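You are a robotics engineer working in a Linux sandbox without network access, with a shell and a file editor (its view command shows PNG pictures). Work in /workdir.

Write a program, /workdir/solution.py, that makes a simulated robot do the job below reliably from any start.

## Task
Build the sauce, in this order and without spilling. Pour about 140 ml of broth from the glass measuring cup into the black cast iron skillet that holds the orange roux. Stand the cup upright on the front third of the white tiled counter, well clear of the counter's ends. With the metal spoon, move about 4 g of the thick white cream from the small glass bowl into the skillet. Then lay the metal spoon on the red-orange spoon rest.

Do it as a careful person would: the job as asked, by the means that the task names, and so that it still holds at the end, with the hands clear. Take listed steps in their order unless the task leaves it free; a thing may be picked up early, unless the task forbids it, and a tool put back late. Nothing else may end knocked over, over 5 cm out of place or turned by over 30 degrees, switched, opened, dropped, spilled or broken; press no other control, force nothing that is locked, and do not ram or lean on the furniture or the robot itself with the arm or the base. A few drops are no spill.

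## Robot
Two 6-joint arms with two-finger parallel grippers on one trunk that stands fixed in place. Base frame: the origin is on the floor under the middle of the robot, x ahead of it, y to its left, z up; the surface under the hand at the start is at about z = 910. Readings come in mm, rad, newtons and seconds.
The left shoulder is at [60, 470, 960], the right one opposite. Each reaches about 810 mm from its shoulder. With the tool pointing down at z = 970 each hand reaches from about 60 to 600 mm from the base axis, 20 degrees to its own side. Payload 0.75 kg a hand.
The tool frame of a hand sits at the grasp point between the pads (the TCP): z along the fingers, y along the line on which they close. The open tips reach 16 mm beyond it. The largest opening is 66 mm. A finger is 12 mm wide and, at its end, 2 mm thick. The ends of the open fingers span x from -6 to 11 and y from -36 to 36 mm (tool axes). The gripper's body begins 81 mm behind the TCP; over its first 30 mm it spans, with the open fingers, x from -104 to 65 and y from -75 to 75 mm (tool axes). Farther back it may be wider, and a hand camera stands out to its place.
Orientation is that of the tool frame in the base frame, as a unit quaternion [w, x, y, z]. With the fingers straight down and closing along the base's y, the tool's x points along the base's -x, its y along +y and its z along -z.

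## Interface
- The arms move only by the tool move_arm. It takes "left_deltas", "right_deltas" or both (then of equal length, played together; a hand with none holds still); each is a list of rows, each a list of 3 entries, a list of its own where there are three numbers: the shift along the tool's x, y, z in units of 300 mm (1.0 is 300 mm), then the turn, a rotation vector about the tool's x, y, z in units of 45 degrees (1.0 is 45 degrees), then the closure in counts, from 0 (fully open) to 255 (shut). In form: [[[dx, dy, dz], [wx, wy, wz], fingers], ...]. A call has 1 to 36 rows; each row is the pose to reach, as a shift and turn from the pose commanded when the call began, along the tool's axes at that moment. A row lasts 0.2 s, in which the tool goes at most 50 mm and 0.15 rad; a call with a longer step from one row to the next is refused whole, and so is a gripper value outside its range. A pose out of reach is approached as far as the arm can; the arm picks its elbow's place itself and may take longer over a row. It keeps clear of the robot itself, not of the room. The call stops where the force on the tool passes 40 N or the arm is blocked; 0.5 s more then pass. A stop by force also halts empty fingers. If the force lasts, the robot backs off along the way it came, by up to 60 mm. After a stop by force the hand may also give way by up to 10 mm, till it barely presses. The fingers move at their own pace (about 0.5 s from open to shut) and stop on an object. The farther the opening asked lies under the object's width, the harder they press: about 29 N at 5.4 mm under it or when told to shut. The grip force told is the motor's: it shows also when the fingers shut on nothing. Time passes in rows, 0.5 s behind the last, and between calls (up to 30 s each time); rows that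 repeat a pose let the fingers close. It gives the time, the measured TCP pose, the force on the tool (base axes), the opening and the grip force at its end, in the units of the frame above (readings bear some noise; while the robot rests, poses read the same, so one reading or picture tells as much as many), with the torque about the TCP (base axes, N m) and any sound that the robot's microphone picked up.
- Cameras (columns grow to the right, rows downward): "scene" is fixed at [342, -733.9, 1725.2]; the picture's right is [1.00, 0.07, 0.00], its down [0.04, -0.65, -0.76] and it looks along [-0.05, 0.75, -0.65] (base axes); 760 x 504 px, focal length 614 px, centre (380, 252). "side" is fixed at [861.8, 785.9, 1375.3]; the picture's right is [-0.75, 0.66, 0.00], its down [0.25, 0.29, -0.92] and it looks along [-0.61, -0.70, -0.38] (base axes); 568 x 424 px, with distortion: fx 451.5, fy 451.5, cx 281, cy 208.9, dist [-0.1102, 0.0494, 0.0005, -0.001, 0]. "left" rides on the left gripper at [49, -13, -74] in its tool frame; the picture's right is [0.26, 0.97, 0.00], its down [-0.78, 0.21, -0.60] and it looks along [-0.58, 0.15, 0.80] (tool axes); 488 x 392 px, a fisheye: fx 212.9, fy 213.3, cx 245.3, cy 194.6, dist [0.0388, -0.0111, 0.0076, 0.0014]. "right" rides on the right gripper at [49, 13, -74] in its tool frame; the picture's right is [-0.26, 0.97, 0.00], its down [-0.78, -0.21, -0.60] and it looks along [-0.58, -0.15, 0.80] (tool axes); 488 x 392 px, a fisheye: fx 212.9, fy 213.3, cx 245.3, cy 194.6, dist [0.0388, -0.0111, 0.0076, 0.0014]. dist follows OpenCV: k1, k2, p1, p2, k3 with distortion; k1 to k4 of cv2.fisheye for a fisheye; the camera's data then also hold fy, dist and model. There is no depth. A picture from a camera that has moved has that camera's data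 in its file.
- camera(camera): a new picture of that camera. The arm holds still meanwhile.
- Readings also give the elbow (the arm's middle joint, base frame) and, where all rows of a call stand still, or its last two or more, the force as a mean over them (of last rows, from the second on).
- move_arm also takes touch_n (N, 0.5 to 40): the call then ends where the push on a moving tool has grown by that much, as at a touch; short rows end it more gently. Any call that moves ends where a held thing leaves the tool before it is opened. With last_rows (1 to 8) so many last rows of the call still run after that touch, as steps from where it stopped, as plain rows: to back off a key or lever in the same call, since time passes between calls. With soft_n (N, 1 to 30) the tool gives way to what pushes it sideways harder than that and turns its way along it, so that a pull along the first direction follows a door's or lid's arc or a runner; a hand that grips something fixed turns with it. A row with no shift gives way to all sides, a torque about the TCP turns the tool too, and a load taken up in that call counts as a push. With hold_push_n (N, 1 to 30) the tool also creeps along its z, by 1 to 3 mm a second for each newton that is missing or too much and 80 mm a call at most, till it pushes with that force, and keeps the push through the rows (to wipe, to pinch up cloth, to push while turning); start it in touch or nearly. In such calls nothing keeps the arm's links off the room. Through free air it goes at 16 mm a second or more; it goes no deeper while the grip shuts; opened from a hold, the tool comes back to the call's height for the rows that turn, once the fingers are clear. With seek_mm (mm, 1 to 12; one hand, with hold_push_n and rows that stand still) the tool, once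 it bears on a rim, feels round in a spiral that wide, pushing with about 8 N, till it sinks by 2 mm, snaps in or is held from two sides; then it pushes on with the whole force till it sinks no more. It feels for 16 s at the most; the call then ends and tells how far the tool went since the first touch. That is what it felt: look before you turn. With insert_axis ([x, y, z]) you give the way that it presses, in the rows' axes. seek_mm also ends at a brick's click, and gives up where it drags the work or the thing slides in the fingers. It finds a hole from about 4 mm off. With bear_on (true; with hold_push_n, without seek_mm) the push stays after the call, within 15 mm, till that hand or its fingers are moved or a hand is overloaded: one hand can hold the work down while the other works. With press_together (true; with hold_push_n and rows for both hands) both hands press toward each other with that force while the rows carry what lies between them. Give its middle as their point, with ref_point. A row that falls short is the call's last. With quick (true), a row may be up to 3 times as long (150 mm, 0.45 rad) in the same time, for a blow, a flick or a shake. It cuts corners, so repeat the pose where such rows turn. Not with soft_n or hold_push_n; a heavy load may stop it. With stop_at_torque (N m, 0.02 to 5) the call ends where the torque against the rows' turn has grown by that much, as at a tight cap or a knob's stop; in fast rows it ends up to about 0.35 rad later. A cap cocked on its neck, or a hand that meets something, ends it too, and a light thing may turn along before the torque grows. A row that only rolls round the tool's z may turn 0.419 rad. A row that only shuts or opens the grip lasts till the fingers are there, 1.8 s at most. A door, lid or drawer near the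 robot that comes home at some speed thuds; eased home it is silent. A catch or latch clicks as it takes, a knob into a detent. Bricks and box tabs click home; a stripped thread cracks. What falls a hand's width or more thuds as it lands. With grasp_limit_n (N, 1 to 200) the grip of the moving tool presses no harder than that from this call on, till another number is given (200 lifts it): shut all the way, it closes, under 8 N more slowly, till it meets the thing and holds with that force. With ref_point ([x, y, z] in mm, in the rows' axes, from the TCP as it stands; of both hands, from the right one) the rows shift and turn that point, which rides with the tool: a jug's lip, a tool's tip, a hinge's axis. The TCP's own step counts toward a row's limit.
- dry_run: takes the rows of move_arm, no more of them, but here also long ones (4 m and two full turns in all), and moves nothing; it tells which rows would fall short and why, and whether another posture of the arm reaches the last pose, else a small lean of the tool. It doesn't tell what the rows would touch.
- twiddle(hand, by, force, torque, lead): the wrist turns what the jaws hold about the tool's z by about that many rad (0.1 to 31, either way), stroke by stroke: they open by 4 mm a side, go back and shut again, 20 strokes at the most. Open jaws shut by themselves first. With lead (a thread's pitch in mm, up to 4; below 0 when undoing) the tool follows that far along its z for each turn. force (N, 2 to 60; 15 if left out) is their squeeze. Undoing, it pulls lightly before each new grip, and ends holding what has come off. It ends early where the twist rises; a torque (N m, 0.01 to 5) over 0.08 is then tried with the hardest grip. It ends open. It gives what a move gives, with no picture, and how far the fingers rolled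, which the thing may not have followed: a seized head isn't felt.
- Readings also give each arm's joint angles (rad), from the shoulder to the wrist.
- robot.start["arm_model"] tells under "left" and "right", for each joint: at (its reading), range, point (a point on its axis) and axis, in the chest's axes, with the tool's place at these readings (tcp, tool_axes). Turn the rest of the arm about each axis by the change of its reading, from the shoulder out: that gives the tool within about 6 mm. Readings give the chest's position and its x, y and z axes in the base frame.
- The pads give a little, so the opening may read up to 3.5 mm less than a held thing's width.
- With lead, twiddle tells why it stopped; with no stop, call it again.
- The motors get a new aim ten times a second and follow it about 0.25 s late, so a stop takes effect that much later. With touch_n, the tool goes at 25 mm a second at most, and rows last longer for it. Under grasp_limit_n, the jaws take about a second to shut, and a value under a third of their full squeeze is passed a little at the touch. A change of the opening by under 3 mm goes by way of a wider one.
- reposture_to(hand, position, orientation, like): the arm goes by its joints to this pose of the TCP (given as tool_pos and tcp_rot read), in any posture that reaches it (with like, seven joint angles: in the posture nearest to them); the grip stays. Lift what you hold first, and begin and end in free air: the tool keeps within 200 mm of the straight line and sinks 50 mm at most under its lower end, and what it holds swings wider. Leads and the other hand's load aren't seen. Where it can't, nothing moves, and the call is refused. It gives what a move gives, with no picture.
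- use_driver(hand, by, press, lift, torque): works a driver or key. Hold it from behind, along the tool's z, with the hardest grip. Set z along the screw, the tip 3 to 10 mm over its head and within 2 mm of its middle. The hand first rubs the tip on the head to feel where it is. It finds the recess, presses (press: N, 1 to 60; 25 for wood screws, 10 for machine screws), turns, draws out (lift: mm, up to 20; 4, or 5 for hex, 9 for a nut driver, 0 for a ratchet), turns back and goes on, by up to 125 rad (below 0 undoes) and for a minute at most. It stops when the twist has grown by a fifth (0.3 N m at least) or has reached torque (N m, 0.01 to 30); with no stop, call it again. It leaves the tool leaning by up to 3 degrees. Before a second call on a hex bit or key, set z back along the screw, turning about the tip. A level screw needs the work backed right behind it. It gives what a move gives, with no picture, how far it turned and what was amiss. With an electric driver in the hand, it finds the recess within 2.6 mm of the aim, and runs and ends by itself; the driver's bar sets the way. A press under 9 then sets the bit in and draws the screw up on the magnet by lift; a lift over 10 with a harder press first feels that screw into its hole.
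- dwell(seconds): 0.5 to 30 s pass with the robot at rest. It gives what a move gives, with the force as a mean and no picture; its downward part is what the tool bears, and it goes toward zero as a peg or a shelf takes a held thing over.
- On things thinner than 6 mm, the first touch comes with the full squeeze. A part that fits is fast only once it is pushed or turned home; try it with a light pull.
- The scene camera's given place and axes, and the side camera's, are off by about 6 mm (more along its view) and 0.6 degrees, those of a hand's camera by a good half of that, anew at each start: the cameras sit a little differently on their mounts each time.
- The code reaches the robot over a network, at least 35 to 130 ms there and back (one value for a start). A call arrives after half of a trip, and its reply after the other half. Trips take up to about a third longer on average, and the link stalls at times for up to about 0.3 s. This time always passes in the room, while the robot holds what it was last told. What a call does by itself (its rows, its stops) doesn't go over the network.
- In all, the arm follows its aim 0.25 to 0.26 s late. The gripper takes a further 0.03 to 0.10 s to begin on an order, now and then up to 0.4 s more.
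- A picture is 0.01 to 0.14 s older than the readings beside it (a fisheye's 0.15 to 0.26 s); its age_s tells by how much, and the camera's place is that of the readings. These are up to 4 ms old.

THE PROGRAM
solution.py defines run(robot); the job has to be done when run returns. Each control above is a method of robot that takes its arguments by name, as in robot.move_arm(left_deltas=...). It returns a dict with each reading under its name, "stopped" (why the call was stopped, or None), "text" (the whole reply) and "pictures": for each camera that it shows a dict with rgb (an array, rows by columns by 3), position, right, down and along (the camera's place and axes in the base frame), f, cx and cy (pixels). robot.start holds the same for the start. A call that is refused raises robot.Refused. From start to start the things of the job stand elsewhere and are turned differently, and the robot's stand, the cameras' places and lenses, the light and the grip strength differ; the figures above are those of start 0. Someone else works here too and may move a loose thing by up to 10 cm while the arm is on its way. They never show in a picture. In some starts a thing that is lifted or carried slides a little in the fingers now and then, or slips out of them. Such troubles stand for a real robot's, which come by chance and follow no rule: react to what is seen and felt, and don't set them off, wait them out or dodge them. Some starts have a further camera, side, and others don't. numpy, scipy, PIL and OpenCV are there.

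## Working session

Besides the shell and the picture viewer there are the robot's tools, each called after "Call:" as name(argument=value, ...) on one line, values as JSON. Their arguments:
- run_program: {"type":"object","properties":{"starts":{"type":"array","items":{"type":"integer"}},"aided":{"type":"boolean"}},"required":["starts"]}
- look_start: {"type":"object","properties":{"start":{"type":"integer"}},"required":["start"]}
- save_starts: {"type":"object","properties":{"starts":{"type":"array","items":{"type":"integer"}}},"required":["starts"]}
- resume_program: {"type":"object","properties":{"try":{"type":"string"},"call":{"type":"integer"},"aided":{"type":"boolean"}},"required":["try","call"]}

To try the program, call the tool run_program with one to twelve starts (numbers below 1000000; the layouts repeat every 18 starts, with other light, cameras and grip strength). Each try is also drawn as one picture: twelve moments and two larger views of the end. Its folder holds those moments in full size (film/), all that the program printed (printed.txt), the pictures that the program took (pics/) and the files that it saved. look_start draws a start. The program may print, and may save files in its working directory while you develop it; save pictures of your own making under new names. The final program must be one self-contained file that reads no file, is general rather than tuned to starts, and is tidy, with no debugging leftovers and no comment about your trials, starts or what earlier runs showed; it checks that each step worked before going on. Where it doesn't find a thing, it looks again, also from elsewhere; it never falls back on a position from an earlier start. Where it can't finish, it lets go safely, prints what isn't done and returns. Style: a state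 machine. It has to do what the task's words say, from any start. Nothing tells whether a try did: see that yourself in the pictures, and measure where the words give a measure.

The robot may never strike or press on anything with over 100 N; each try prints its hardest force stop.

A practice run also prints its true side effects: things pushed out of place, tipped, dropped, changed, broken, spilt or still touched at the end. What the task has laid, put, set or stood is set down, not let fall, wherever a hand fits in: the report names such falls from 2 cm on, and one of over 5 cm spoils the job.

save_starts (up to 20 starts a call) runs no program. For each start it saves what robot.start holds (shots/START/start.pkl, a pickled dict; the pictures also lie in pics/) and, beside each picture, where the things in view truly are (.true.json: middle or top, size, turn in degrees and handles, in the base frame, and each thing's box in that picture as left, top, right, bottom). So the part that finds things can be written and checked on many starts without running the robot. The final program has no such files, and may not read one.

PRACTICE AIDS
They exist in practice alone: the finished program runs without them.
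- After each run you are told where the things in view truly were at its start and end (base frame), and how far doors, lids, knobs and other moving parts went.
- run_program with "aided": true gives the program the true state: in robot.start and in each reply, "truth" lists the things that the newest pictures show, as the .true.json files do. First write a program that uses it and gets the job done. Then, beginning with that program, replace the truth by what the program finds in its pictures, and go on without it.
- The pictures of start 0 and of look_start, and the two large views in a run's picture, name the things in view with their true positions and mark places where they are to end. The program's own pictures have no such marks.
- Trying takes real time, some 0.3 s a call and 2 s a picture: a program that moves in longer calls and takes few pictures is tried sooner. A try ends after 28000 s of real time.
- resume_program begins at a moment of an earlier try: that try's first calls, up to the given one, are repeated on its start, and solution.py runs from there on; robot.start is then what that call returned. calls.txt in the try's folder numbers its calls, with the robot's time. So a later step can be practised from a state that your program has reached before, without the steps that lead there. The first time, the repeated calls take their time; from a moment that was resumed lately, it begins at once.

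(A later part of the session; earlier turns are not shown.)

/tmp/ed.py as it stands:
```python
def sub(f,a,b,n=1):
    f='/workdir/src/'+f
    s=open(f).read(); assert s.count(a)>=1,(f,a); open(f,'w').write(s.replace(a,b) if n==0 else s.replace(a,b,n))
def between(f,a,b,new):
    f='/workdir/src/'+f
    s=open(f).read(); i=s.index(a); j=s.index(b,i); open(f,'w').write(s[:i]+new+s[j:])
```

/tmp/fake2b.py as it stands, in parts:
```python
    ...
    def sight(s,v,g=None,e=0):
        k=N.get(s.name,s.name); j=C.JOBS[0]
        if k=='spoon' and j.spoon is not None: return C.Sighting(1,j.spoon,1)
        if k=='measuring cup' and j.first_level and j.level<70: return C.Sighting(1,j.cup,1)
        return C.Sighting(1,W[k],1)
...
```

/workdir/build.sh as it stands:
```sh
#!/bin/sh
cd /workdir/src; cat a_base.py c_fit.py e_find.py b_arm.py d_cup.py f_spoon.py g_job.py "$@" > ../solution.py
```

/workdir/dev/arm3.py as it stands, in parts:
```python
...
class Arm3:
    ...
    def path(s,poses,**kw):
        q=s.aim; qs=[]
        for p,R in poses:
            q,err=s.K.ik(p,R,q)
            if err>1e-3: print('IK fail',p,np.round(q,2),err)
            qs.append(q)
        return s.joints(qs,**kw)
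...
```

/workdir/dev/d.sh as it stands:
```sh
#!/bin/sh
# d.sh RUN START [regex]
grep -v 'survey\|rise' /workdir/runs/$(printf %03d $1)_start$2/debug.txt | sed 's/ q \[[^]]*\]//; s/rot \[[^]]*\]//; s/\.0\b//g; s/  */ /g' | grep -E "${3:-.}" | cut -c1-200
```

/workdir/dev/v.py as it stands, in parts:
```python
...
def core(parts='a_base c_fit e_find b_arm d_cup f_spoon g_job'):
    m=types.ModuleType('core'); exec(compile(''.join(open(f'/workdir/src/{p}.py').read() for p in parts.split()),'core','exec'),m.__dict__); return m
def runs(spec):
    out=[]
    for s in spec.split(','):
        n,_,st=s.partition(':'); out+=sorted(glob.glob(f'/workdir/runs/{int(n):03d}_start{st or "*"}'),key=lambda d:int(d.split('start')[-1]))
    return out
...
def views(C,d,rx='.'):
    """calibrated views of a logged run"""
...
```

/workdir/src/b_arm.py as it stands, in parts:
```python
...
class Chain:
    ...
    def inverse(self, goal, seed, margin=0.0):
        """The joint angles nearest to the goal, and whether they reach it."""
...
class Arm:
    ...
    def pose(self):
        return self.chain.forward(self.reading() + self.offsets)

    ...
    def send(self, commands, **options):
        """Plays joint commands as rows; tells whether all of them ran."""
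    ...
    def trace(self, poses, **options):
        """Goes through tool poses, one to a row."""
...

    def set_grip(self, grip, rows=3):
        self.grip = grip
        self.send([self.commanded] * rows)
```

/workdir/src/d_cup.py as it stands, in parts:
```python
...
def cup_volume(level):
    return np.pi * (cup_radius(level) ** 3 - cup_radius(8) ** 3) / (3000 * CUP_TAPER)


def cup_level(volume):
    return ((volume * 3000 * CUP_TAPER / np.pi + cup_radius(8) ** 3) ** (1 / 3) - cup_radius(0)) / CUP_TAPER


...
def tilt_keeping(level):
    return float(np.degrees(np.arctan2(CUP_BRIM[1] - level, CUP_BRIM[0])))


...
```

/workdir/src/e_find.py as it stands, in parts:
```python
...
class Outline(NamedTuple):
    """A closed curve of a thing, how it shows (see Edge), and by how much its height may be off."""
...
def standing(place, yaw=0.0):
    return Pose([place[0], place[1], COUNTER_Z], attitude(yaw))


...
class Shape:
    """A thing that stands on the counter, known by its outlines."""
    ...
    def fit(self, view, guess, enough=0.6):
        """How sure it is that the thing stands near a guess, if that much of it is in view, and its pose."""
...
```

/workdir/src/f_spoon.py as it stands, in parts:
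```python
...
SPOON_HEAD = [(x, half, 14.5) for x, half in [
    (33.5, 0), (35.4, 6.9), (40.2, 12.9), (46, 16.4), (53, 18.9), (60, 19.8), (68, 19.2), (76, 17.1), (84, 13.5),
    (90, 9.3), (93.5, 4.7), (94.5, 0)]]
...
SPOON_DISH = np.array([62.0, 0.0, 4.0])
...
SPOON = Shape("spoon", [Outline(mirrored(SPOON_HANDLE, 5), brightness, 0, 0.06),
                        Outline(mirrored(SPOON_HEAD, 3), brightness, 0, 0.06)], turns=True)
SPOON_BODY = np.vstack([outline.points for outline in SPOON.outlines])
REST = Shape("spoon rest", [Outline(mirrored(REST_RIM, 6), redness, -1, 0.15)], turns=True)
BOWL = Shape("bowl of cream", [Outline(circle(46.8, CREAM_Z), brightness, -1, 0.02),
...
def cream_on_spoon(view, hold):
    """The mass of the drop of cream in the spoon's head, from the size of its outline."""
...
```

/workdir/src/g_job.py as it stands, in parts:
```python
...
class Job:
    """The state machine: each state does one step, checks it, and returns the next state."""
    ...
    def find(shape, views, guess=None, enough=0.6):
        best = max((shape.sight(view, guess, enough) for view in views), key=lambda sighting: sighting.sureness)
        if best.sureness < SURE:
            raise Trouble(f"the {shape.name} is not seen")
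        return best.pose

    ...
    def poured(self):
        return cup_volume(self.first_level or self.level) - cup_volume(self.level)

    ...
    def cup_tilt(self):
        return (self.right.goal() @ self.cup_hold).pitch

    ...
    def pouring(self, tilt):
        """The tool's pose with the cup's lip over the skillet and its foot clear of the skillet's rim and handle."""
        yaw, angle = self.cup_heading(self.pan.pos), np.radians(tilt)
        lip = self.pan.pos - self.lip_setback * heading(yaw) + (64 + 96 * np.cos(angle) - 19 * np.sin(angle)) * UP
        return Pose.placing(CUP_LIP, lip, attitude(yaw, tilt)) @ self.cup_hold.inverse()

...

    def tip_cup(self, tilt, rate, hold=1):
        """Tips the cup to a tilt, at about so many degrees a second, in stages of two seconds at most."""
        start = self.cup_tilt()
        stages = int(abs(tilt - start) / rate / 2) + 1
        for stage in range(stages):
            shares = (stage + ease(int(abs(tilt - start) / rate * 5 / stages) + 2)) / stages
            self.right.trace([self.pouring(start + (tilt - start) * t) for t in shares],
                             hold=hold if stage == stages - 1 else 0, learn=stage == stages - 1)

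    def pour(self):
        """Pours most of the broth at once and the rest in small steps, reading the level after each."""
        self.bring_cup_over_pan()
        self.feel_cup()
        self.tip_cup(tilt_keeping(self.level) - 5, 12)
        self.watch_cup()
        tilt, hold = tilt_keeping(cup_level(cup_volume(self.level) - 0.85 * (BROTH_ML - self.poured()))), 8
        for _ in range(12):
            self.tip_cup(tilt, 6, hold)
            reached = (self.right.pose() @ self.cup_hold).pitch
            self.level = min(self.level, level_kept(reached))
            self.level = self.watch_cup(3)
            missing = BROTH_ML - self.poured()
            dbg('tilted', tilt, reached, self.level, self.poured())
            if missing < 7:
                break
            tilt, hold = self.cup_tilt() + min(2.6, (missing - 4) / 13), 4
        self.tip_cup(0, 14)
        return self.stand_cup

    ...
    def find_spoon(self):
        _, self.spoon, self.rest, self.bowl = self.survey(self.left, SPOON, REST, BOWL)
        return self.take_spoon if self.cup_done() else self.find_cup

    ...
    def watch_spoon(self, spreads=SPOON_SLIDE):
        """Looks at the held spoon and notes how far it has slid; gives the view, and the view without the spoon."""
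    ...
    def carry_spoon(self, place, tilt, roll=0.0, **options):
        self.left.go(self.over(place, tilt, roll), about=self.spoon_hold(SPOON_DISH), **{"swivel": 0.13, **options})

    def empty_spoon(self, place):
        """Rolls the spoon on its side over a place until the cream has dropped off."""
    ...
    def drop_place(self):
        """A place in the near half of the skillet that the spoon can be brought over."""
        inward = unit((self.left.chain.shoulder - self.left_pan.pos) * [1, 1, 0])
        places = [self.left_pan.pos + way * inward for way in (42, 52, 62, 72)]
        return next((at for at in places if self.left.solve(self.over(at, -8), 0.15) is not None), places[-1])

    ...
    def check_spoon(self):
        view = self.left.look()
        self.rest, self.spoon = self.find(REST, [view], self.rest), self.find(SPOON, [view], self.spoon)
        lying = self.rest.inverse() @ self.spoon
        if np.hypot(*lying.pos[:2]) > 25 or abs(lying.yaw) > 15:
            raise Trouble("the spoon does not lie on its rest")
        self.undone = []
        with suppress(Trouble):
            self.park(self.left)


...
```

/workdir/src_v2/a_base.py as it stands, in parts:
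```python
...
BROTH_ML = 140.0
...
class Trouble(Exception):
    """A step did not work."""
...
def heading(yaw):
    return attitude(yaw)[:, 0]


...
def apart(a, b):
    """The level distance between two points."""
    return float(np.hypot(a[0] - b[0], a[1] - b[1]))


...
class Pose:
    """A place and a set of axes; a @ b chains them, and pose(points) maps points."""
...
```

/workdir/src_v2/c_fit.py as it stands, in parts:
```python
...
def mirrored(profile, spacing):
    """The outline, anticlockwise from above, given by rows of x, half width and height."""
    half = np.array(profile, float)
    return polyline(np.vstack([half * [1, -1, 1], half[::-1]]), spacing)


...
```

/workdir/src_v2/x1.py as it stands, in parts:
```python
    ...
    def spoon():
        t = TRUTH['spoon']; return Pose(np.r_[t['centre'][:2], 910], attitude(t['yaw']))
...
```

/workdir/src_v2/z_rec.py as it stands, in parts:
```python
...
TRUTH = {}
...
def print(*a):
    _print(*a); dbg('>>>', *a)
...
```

View /workdir/dev/m1.png

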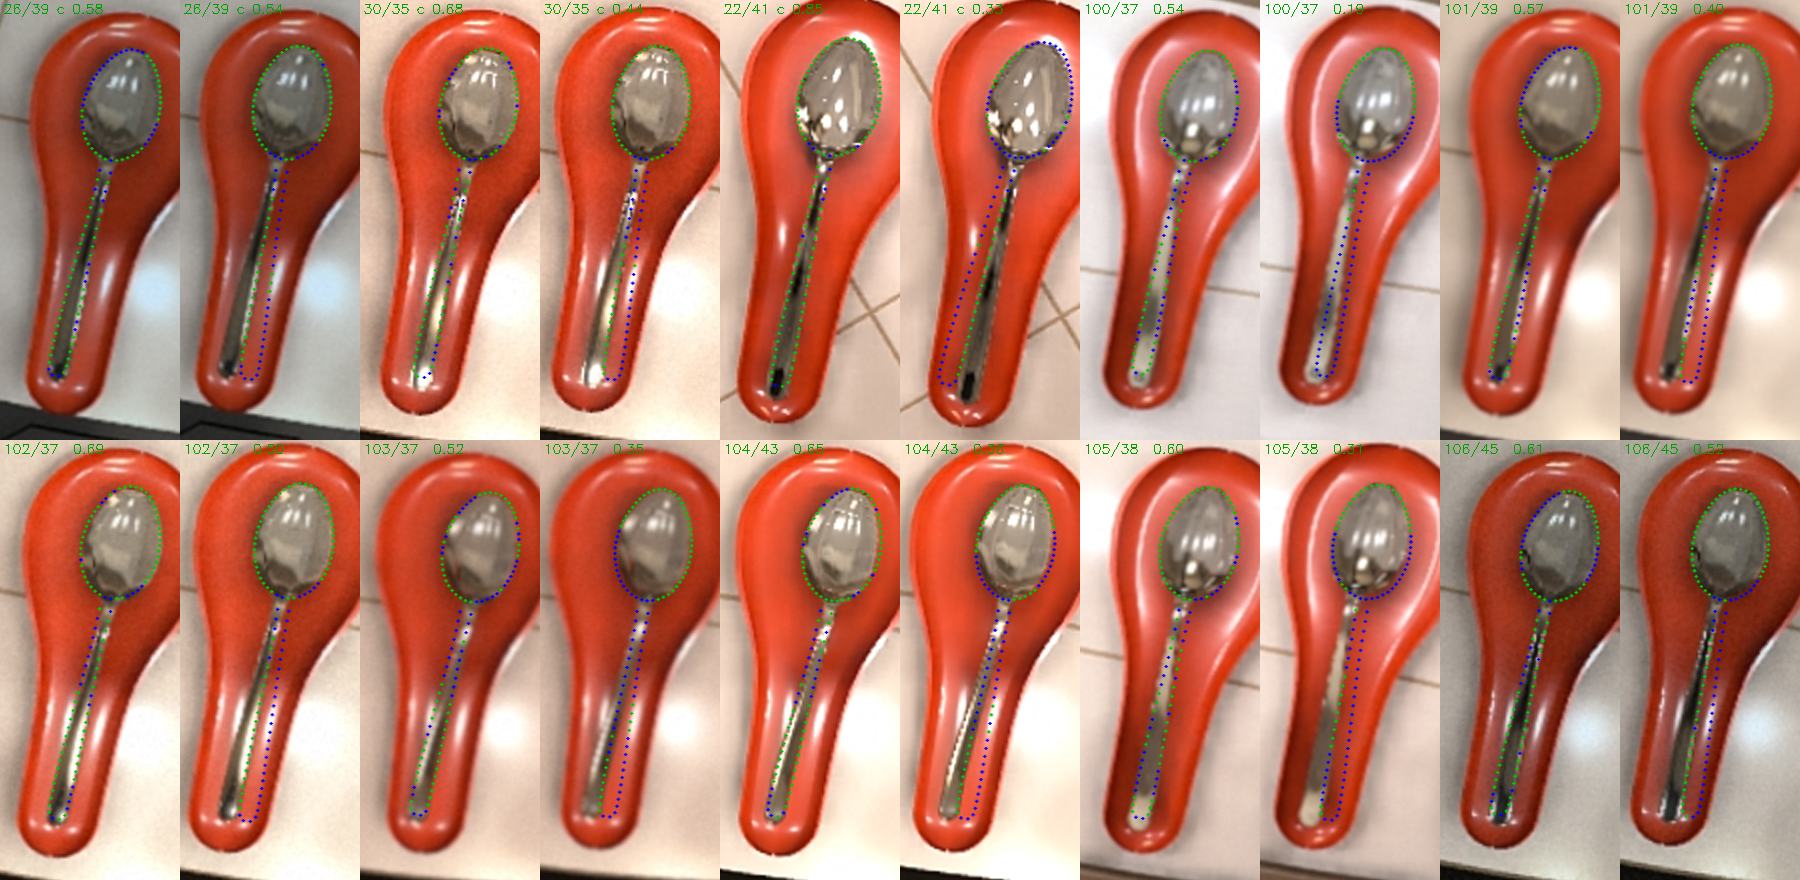

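```bash
cd /workdir/dev; cat > t51.py <<'E'
from v import *
C=core()
def shp(f,c,s=1,dz=3): return C.Shape('spoon',[C.Outline(C.mirrored(C.SPOON_HEAD,3)-[62,0,-dz],f,s,c,2.0)],turns=True)
S={'r':shp(C.redness,0.15),'r1':shp(C.redness,0.1),'w':shp(C.warmth,0.1)}
for d in runs(sys.argv[1]):
    V=views(C,d,'l:.*(check_spoon)')
    for v in V:
        j=v.e['job'].get('rest'); rest=C.REST.sight(v,C.Pose(*j))
        g=rest.pose@C.Pose([62,0,0])
        r=[s.sight(v,g) for s in S.values()]
        print(d[-12:],v.name,round(rest.sureness,2),np.round([x.sureness for x in r],2),(rest.pose.inverse()@r[1].pose).pos,round((rest.pose.inverse()@r[1].pose).yaw))
    if V:
      for v in views(C,d,'l:survey')[:1]:
        rest=C.REST.sight(v,C.Pose(*j)); g=rest.pose@C.Pose([62,0,0])
        print('     empty',round(rest.sureness,2),np.round([s.sight(v,g).sureness for s in S.values()],2),np.round([s.fit(v,g).sureness for s in S.values()],2))
E
time python t51.py 37,38,39,40,41
```

```text
s/040_start2 2/42 check_spoon 0.8 [0.87 0.88 0.85] [61.22  4.54 -2.38] 0
/040_start10 10/38 check_spoon 0.8 [0.7  0.71 0.58] [59.26  2.17 -3.16] 0
/040_start14 14/42 check_spoon 0.92 [0.94 0.94 0.92] [60.21 -2.79 -0.85] -1
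/040_start21 21/37 check_spoon 0.89 [0.91 0.91 0.91] [59.6   1.79 -1.47] 2
/040_start26 26/39 check_spoon 0.93 [0.92 0.92 0.93] [61.06  1.38 -0.11] 0
/040_start30 30/35 check_spoon 0.93 [0.9  0.91 0.89] [60.45 -1.   -1.92] 1
/041_start22 22/41 check_spoon 0.85 [0.74 0.76 0.56] [59.63  0.47 -1.99] -1
041_start100 100/37 check_spoon 0.88 [0.87 0.87 0.73] [59.28  2.05 -1.81] -1
041_start101 101/39 check_spoon 0.87 [0.95 0.95 0.93] [59.87  1.63 -0.81] 0
041_start102 102/37 check_spoon 0.93 [0.94 0.94 0.93] [60.26 -2.57 -1.2 ] 0
041_start103 103/37 check_spoon 0.89 [0.7 0.7 0.7] [60.01 -6.77 -1.73] -1
041_start104 104/43 check_spoon 0.91 [0.7  0.7  0.64] [60.46 -5.67 -1.89] -1
041_start105 105/38 check_spoon 0.87 [0.84 0.83 0.71] [59.31  3.09 -2.72] 0
041_start106 106/45 check_spoon 0.94 [0.91 0.91 0.89] [59.1  -0.53 -0.83] 0
real	0m8.732s
user	0m8.717s
sys	0m1.176s
```

```bash
cd /workdir/dev; sed -i "s/'l:survey')\[:1\]/'l:.*survey')[:6:5]/" t51.py; python t51.py 40,41 | grep empty
```

```text
     empty 0.94 [0.24 0.23 0.33] [0. 0. 0.]
     empty 0.99 [0.39 0.39 0.4 ] [0. 0. 0.]
     empty 0.92 [0.23 0.21 0.27] [0. 0. 0.]
     empty 0.98 [0.27 0.31 0.25] [0.14 0.17 0.14]
     empty 0.94 [0.23 0.23 0.23] [0. 0. 0.]
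     empty 0.94 [0.28 0.26 0.26] [0. 0. 0.]
     empty 0.94 [0.22 0.22 0.24] [0. 0. 0.]
     empty 0.87 [0.25 0.24 0.2 ] [0. 0. 0.]
     empty 0.99 [0.22 0.22 0.18] [0. 0. 0.]
     empty 1.0 [0.28 0.28 0.27] [0. 0. 0.]
     empty 0.89 [0.22 0.22 0.22] [0. 0. 0.]
     empty 0.81 [0.28 0.28 0.25] [0. 0. 0.]
     empty 0.9 [0.26 0.29 0.26] [0. 0. 0.]
     empty 0.99 [0.26 0.24 0.39] [0. 0. 0.]
     empty 0.89 [0.22 0.21 0.23] [0. 0. 0.]
     empty 0.99 [0.23 0.25 0.2 ] [0.13 0.2  0.13]
     empty 0.99 [0.24 0.23 0.24] [0. 0. 0.]
     empty 0.96 [0.27 0.27 0.27] [0. 0. 0.]
     empty 0.89 [0.23 0.23 0.29] [0. 0. 0.]
     empty 0.88 [0.27 0.27 0.3 ] [0. 0. 0.]
     empty 0.89 [0.22 0.22 0.19] [0. 0. 0.]
     empty 0.88 [0.27 0.27 0.  ] [0. 0. 0.]
     empty 0.94 [0.23 0.23 0.25] [0. 0. 0.]
     empty 0.87 [0.26 0.26 0.27] [0. 0. 0.]
     empty 0.85 [0.05 0.16 0.19] [0. 0. 0.]
     empty 0.98 [0.37 0.42 0.35] [0.37 0.42 0.35]
     empty 0.9 [0.22 0.22 0.44] [0. 0. 0.]
     empty 0.96 [0.24 0.24 0.16] [0. 0. 0.]
```

```bash
cd /workdir; python - <<'E'
import sys; sys.path.insert(0,'dev')
from ed import *
sub('f_spoon.py','''REST = Shape(''','''SPOON_ON_RED = Shape("spoon's head", [Outline(mirrored(SPOON_HEAD, 3) - SPOON_DISH, redness, 1, 0.15, 2.0)], turns=True)
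REST = Shape(''')
between('g_job.py','        self.rest, self.spoon = self.find(REST, [view], self.rest), self.find(SPOON','        self.undone = []','''        self.rest = self.find(REST, [view], self.rest)
        place = self.rest @ Pose(SPOON_DISH)
        if apart(self.find(SPOON_ON_RED, [view], place).pos, place.pos) > 22:
            raise Trouble("the spoon does not lie on its rest")
''')
E
for s in 100 104; do dev/d.sh 41 $s 'pour|tilted|watch ' | cut -c1-150; done; sed -n 1,200p dev/fake2.py
```

```text
watch 0.71 4.6 [-46.01 0.14 40.42] 2.79 0.38 73.59 73.63
 #44 t=68.2 w8 r pour.bring_cup_over_pan aim [ 351.6 -165.3 1036. ] err [-1.2 0.5 1.9] F [-11.2, -9.7, -12.6] w 4.6 ([368, -120, 1034], -117, 0, 985)
 [pic 19 call 45 left pour.bring_cup_over_pan.watch_pan] ([370, 313, 919], 169, 0, 910)
 #46 t=71.3 w28 r pour.tip_cup aim [ 347.6 -169.8 1059.8] err [-1.7 -0.7 0.3] F [-12.3, -13.4, -15.8] w 4.6 ([362, -129, 1040], -116, 22, 971)
 [pic 20 call 47 right pour.watch_cup] ([362, -129, 1040], -116, 22, 971)
watch 0.7 4.6 [-46.03 0.08 40.19] 21.12 0.4 73.59 73.78
 #48 t=74.5 w99 r pour.tip_cup aim [ 348.8 -167.6 1072.5] err [1.1 1.5 0.5] F [-14.1, -14.7, -16.6] w 4.6 ([364, -130, 1046], -117, 33, 969)
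 #49 t=79 w432 r pour.tip_cup aim [ 352.2 -160.5 1081.3] err [1.4 2.3 1.5] F [-14.9, -17, -17.8] w 4.6 ([365, -127, 1049], -117, 45, 969)
 [pic 21 call 50 right pour.watch_cup] ([365, -127, 1049], -117, 45, 969)
watch 0.52 4.6 [-45.94 0.11 40.45] 45.16 0.7 50.73 52.92
tilted 45.22 44.86 52.92 105.7
 #51 t=81.4 w201 r pour.tip_cup aim [ 353.4 -158.2 1082.8] err [-0.2 0.2 0.4] F [-16.5, -19.4, -18] w 4.6 ([364, -128, 1048], -116, 48, 968)
 [pic 22 call 52 right pour.watch_cup] ([364, -128, 1048], -116, 48, 968)
watch 0.55 4.6 [-45.99 0.09 40.62] 47.6 0.7 46.12 49.72
tilted 47.85 47.6 49.72 121.02
 #53 t=83.7 w162 r pour.tip_cup aim [ 353.9 -157.2 1083.4] err [ 0.1 -0.5 0.5] F [-17.6, -20.5, -18.4] w 4.6 ([364, -128, 1048], -117, 49, 968)
 [pic 23 call 54 right pour.watch_cup] ([364, -128, 1048], -117, 49, 968)
watch 0.51 4.6 [-45.81 0.14 40.89] 48.96 0.93 44.09 43.72
tilted 49 48.73 43.72 148.99
 #55 t=86.7 w145 r pour.tip_cup aim [ 347.8 -169.4 1063.8] err [-0.2 0.1 -4.9] F [15.4, 16.5, 3.8] w 4.6 ([363, -130, 1036], -116, 26, 965)
 #56 t=89.6 w12 r pour.tip_cup aim [ 351.5 -162. 1028.3] err [-0.8 -1.7 -5.3] F [14.3, 12.7, -0.7] w 4.3 ([368, -119, 1019], -116, 1, 969)
watch 0.89 5 [-45.23 0.16 42.09] 9.94 11.26 43.72 45.39
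>>> 147 ml of broth are poured, and the cup stands upright.
watch 0.83 4.3 [-46.04 -0.03 40.03] 3.25 0.36 73.66 73.64
 #43 t=62.4 w10 r pour.bring_cup_over_pan aim [ 342.7 -137.3 1035.6] err [ 0.2 -1.2 2.9] F [-12.8, -10.4, -12.2] w 4.3 ([363, -98, 1035], -112, 1, 985
 [pic 19 call 44 left pour.bring_cup_over_pan.watch_pan] ([443, 355, 919], -23, 0, 910)
 #45 t=65.3 w37 r pour.tip_cup aim [ 339.6 -145.2 1059.4] err [0.1 1. 1.2] F [-12.5, -14.4, -15.6] w 4.3 ([359, -107, 1041], -113, 21, 972)
 [pic 20 call 46 right pour.watch_cup] ([359, -107, 1041], -113, 21, 972)
watch 0.65 4.3 [-44.81 0.06 38.33] 21.92 1.17 73.66 73.41
 #47 t=68.4 w133 r pour.tip_cup aim [ 340.6 -142.8 1070.5] err [-0. 0.9 0.4] F [-13.7, -17.4, -16.9] w 4.3 ([358, -109, 1043], -112, 33, 967)
 #48 t=72.8 w405 r pour.tip_cup aim [ 343.4 -136.2 1079.1] err [0.6 1.2 1.4] F [-14.6, -19.6, -16.7] w 4.3 ([359, -107, 1046], -112, 44, 966)
 [pic 21 call 49 right pour.watch_cup] ([359, -107, 1046], -112, 44, 966)
watch 0.51 4.3 [-44.74 -0.01 38.33] 45.07 1.4 50.73 53.13
tilted 45.18 44.85 53.13 105.02
 #50 t=75.1 w157 r pour.tip_cup aim [ 344.2 -134.1 1080.4] err [ 0.1 -0.2 1. ] F [-16.9, -20.7, -18.6] w 4.3 ([359, -108, 1046], -112, 46, 965)
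 [pic 22 call 51 right pour.watch_cup] ([359, -108, 1046], -112, 46, 965)
watch 0.6 4.3 [-43.73 0.04 39.67] 49.17 3.3 46.72 49.49
tilted 47.78 47.26 49.49 122.42
 #52 t=77.1 w140 r pour.tip_cup aim [ 345.8 -130.5 1081.8] err [ 0.3 -0.1 1.4] F [-19, -21.7, -19.1] w 4.3 ([360, -105, 1046], -112, 48, 966)
 [pic 23 call 53 right pour.watch_cup] ([360, -105, 1046], -112, 48, 966)
watch 0.62 4.3 [-43.6 -0.05 39.63] 50.86 3.39 40.15 45.76
tilted 50.73 50.77 45.76 139.92
 #54 t=80.2 w106 r pour.tip_cup aim [ 340.3 -143.9 1062.3] err [-0.4 -0.8 -6.2] F [15.8, 16.7, 2.7] w 4.3 ([359, -108, 1034], -112, 24, 963)
 #55 t=83.2 w13 r pour.tip_cup aim [ 343.8 -135.4 1026.5] err [-1.1 -2.9 -6.4] F [15.5, 14.3, -2.5] w 4.3 ([363, -98, 1017], -113, 2, 966)
watch 0.77 4.3 [-44.37 -0.17 39.36] -1.4 2.58 45.76 49.56
>>> 137 ml of broth are poured, and the cup stands upright.
import sys,os,time; sys.path.insert(0,'/workdir'); sys.path.insert(0,'/workdir/dev')
from fake import Fake,np
os.chdir('/tmp'); import solution as C
def go(n,seed=None):
    R=Fake(n); T={t['name']:t for t in R.start['truth']}; R.r['text']='time'
    def tp(n):
        t=T[n]; c=np.array(t['centre'][:2]); y=t['yaw']
        if n=='measuring cup': y+=180; c=c+17*C.heading(y)[:2]
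        if n=='cast iron skillet': c=c-66*C.heading(y)[:2]
        if n=='spoon rest': y+=90
        return C.standing(c,y)
    N={'skillet':'cast iron skillet','bowl of cream':'prep bowl'}; W={k:tp(k) for k in('measuring cup','cast iron skillet','spoon','spoon rest','prep bowl')}; S={'level':73.2}
    roll=yaw=0; g=np.random.default_rng(seed)
    if seed is not None:
        roll,yaw=g.choice([-17,0,17]),g.uniform(-5,5)
        for _ in range(500):
            sp=C.standing(W['spoon'].pos+g.uniform(40,100)*C.heading(g.uniform(0,360)),W['spoon'].yaw+g.uniform(-15,15) if seed%2 else g.uniform(0,360))
            dr=[(W['prep bowl'].pos,48,45),(W['cast iron skillet'].pos,125,52)]+[(W['spoon rest']([x,0,0]),r,20) for x,r in C.REST_DRUMS]
            if C.clearance(sp(C.SPOON_BODY),dr)>0 and W['prep bowl'].pos[0]-150<sp.pos[0]<W['prep bowl'].pos[0]+100: break
        W['spoon']=sp
    def sight(s,v,g=None,e=0):
        k=N.get(s.name,s.name); j=C.JOBS[0]
        if k=='spoon' and j.spoon is not None: return C.Sighting(1,j.spoon,1)
        if k=='measuring cup' and j.first_level and j.level<70: return C.Sighting(1,j.cup,1)
        return C.Sighting(1,W[k],1)
    C.Shape.sight=C.Shape.fit=sight; C.Arm.calibrate=lambda s,v:None
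    C.place_for_cup=lambda v,c,p:c.pos-[20,0,0]; C.measure_standing_cup=lambda v,g,l:(g,73.2 if l==70 else l)
    C.measure_held_cup=lambda v,h,l,ls,p,sp:C.HeldCup(1,1,h,l); C.measure_held_spoon=lambda v,h,sp:(C.SPOON_GRASP.inverse()@C.Pose.about(C.SPOON_PINCH,C.attitude(yaw,0,roll)),1)
    C.cream_on_spoon=lambda v,h:0. if 'empty' in C.LOG[-1]['tag'] else 4.
    C.Arm.width=lambda s:4.5 if s.side=='right' else 3.2
    out=[]; C.print=lambda *a:out.append(' '.join(map(str,a))); t=time.time()
    C.LOG.clear(); C._run(C.Recorder(R)); j=C.JOBS[0]
    pull=any('pull' in e['tag'] for e in C.LOG)
    print(n,seed,np.round(W['spoon'].pos[:2]),round(W['spoon'].yaw),'roll',roll,'pull' if pull else '','time',round(R.r['time']),'calls',len(C.LOG),'cpu',round(time.time()-t),[o for o in out if ':' in o])
if sys.argv[1:2]==['r']:
    for s in range(int(sys.argv[2]),int(sys.argv[3])): go(s%18,s+s//18)
else:
    for n in (map(int,sys.argv[1:]) if sys.argv[1:] else range(18)): go(n)
```

```bash
cd /workdir; python - <<'E'
import sys; sys.path.insert(0,'dev')
from ed import *
sub('b_arm.py','''    def set_grip(self, grip, rows=3):
        self.grip = grip
        self.send([self.commanded] * rows)
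''','''    def hold_still(self, rows):
        self.send([self.commanded] * rows)

    def set_grip(self, grip, rows=3):
        self.grip = grip
        self.hold_still(rows)
''')
sub('g_job.py','def tip_cup(self, tilt, rate, hold=1):','def tip_cup(self, tilt, rate):')
sub('g_job.py','''            self.right.trace([self.pouring(start + (tilt - start) * t) for t in shares],
                             hold=hold if stage == stages - 1 else 0, learn=stage == stages - 1)''','''            last = stage == stages - 1
            self.right.trace([self.pouring(start + (tilt - start) * t) for t in shares], hold=int(last), learn=last)''')
sub('g_job.py','''        tilt, hold = tilt_keeping(cup_level(cup_volume(self.level) - 0.85 * (BROTH_ML - self.poured()))), 8''','''        tilt, pause = tilt_keeping(cup_level(cup_volume(self.level) - 0.85 * (BROTH_ML - self.poured()))), 4''')
sub('g_job.py','''            self.tip_cup(tilt, 6, hold)
''','''            self.tip_cup(tilt, 6)
            self.right.hold_still(pause)
''')
sub('g_job.py','tilt, hold = self.cup_tilt() + min(2.6, (missing - 4) / 13), 4','tilt, pause = self.cup_tilt() + min(2.6, (missing - 4) / 13), 1')
E
ls runs/041_start106 runs/041_start106/film; ls runs | sed 's/_start.*//' | sort | uniq -c | tr '\n' ' '; cat src/x4.py; cat src/x7.py; cat dev/t47.py; cat dev/t39.py
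```

```text
runs/041_start106:
cal.pkl
calls.txt
debug.txt
film
film.png
log.pkl
pics
printed.txt
solution.py
start.pkl

runs/041_start106/film:
00_0s.png
01_25s.png
02_36s.png
03_56s.png
04_67s.png
05_87s.png
06_98s.png
07_121s.png
08_134s.png
09_163s.png
10_186s.png
11_208s.png
      1 002       1 003       1 004       1 005       1 006       1 007       1 008       1 009       1 010       1 011       1 012       1 013       1 014       1 015       1 016       1 017       1 018       1 019       1 020       1 021       1 022       4 023       6 024       4 025       6 026       1 027       1 028       1 029       1 030       6 031       1 032       1 033       1 034      12 035       8 036       7 037       7 038      12 039       7 040       8 041 

DEPTHS = [6, 7, 6, 7, 6.5]
def experiment(self):
    arm = self.left
    spot = standing(self.spoon.pos)
    for depth in DEPTHS:
        view, around = self.watch_spoon()
        self.bowl = self.find(BOWL, [around], self.bowl, 0.4)
        self.dip(depth)
        view, _ = self.watch_spoon(); a = cream_on_spoon(view, self.spoon_hold)
        at = lambda tilt, roll: self.spooning(SPOON_DISH, spot.pos + 115 * UP, self.spoon_heading(spot.pos) - 0.4 * roll, tilt, roll)
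        arm.go(at(-8, 0), about=self.spoon_hold(SPOON_DISH))
        view, _ = self.watch_spoon(); b = cream_on_spoon(view, self.spoon_hold)
        arm.go(at(0, 90), about=self.spoon_hold(SPOON_DISH), swivel=0.13, hold=16)
        arm.go(at(-5, 0), about=self.spoon_hold(SPOON_DISH), swivel=0.13)
        view, _ = self.watch_spoon(); c = cream_on_spoon(view, self.spoon_hold)
        print(depth, round(a, 2), round(b, 2), round(c, 2))
        self.move_left(self.in_bowl(28, 114, -14))


def _run(robot):
    job = Job(robot); arm = job.left
    job.park = lambda a: None
    job.find_spoon()
    plan = [(4.5, 14), (7.5, 14), (4.5, 19), (3.5, 16)]
    k = int(abs(robot.start['left_force'][0]) * 10 + abs(robot.start['right_force'][1]) * 10) % 4
    for depth, x in plan[k:] + plan[:k]:
        G = Pose.placing(FINGERTIP, [x, 0, depth], tool_axes(180, 115)); o = []
        try:
            for h in (125, 45, 45, 16):
                arm.grip = AJAR
                job.move_left(job.at_spoon(job.spoon, h, G))
                job.spoon = job.find(SPOON, [arm.look()], job.spoon)
            arm.go(job.at_spoon(job.spoon, 0, G), step=8); arm.settle(1.2); arm.set_grip(SHUT, 4)
            base = arm.goal()
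            def note():
                t = TRUTH['spoon']; o.append(f"{arm.width()}/{t['tilt']}/{t['centre'][2] - arm.pose().pos[2]:.0f}")
            note()
            arm.go(base.shifted(100 * UP)); note()
            way = unit((arm.chain.shoulder - base.pos) * [1, 1, 0])
            for i in range(10):
                arm.go(base.shifted(100 * UP + 70 * (i % 2 == 0) * way), step=10, hold=3); note()
                if TRUTH['spoon']['tilt'] > 22 or arm.width() < 1: break
            h, s = measure_held_spoon(arm.look(), G.inverse(), SPOON_SLIDE[1])
            print('RES', depth, x, ' '.join(o[::2] + o[-1:]), 'ypr', np.round(Rotation.from_matrix((G @ h).rot).as_euler('ZYX', degrees=True)))
            arm.go(base.shifted(22 * UP)); arm.go(base.shifted(-0.5 * UP), step=8, learn=False)
            arm.set_grip(185); arm.go(arm.goal().shifted(30 * UP), step=15)
        except Trouble as t:
            print('T', depth, x, str(t)[:70], ' '.join(o)); arm.set_grip(OPEN)
            try:
                arm.go(arm.goal().shifted(max(0, 1040 - arm.goal().pos[2]) * UP)); job.find_spoon()
            except Trouble: break
from v import *
C=core()
for d in runs(sys.argv[1]):
    V=views(C,d,'l:(scoop.watch_spoon|drop_cream.watch_spoon)'); out=[]
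    for k,v in enumerate(V):
        if 'spoon_hold' not in v.e['job']: continue
        hold,_=C.measure_held_spoon(v,C.Pose(*v.e['job']['spoon_hold']),C.SPOON_SLIDE[0]); spoon=v.tool@hold
        def outline(x): return spoon(C.circle(x[2],0,48)*[x[3],1,1]+[x[0],x[1],11])
        E=C.Edge(v,C.brightness(v),outline,-1,0.06)
        f=max([C.Fit([E],[66,0,w,1.15],[4,1.5,1.5,0.12],tries=2) for w in (7,9.5,12,14.5)],key=lambda f:f.support[0])
        out.append(f"{v.e['tag'][0]} x{f.values[0]:.0f} w{f.values[2]:.1f} k{f.values[3]:.2f} s{f.support[0]:.2f} {3.1*(f.values[2]/11)**4.5:.1f}g")
    print(d.split('/')[-1],' | '.join(out),flush=True)
from v import *
C=core(); ims=[]
for d in runs(sys.argv[1]):
    V=views(C,d,'l:(scoop.watch_spoon|drop_cream.watch_spoon)')
    for k,v in enumerate(V):
        if not (v.e['tag'].startswith('drop') or (k+1<len(V) and V[k+1].e['tag'].startswith('drop'))): continue
        hold,_=C.measure_held_spoon(v,C.Pose(*v.e['job']['spoon_hold']),C.SPOON_SLIDE[0]); spoon=v.tool@hold
        def outline(x): return spoon(C.circle(x[2],0,48)*[x[3],1,1]+[x[0],x[1],11])
        E=C.Edge(v,C.brightness(v),outline,-1,0.06)
        f=max([C.Fit([E],[66,0,w,1.15],[4,1.5,1.5,0.12],tries=2) for w in (7,9.5,12,14.5)],key=lambda f:f.support[0])
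        t=f"{v.name[:7]} {3.1*(f.values[2]/11)**4.5:.1f}g s{f.support[0]:.2f}"; print(t,v.e['tag'][:5],f.values)
        c=v.project(spoon([66,0,11])); ims.append(draw([E],f.values,2.5,(c[0]-50,0,c[0]+50,95),t))
tile(ims,6)
```

```bash
cd /workdir; cat > src/x8.py <<'E'


def _run(robot):
    job = Job(robot); arm = job.left
    job.park = lambda a: None
    job.find_spoon()
    t = TRUTH['cast iron skillet']
    job.left_pan = standing(np.array(t['centre'][:2]) - 66 * heading(t['yaw'])[:2])
    job.cup_place = job.bowl.pos * [1, 0, 1] - [20, 250, 0]
    state = job.take_spoon
    while state != job.drop_cream:
        state = state()
    a = job.load
    job.carry_spoon(job.drop_place(), -8)
    b = cream_on_spoon(job.watch_spoon()[0], job.spoon_hold)
    spot = job.spoon.pos
    job.carry_spoon(spot, -8)
    c = cream_on_spoon(job.watch_spoon()[0], job.spoon_hold)
    job.empty_spoon(spot)
    print('RES', round(a, 2), round(b, 2), round(c, 2))
E
./build.sh z_rec.py x8.py
```

```text
(no output)
```

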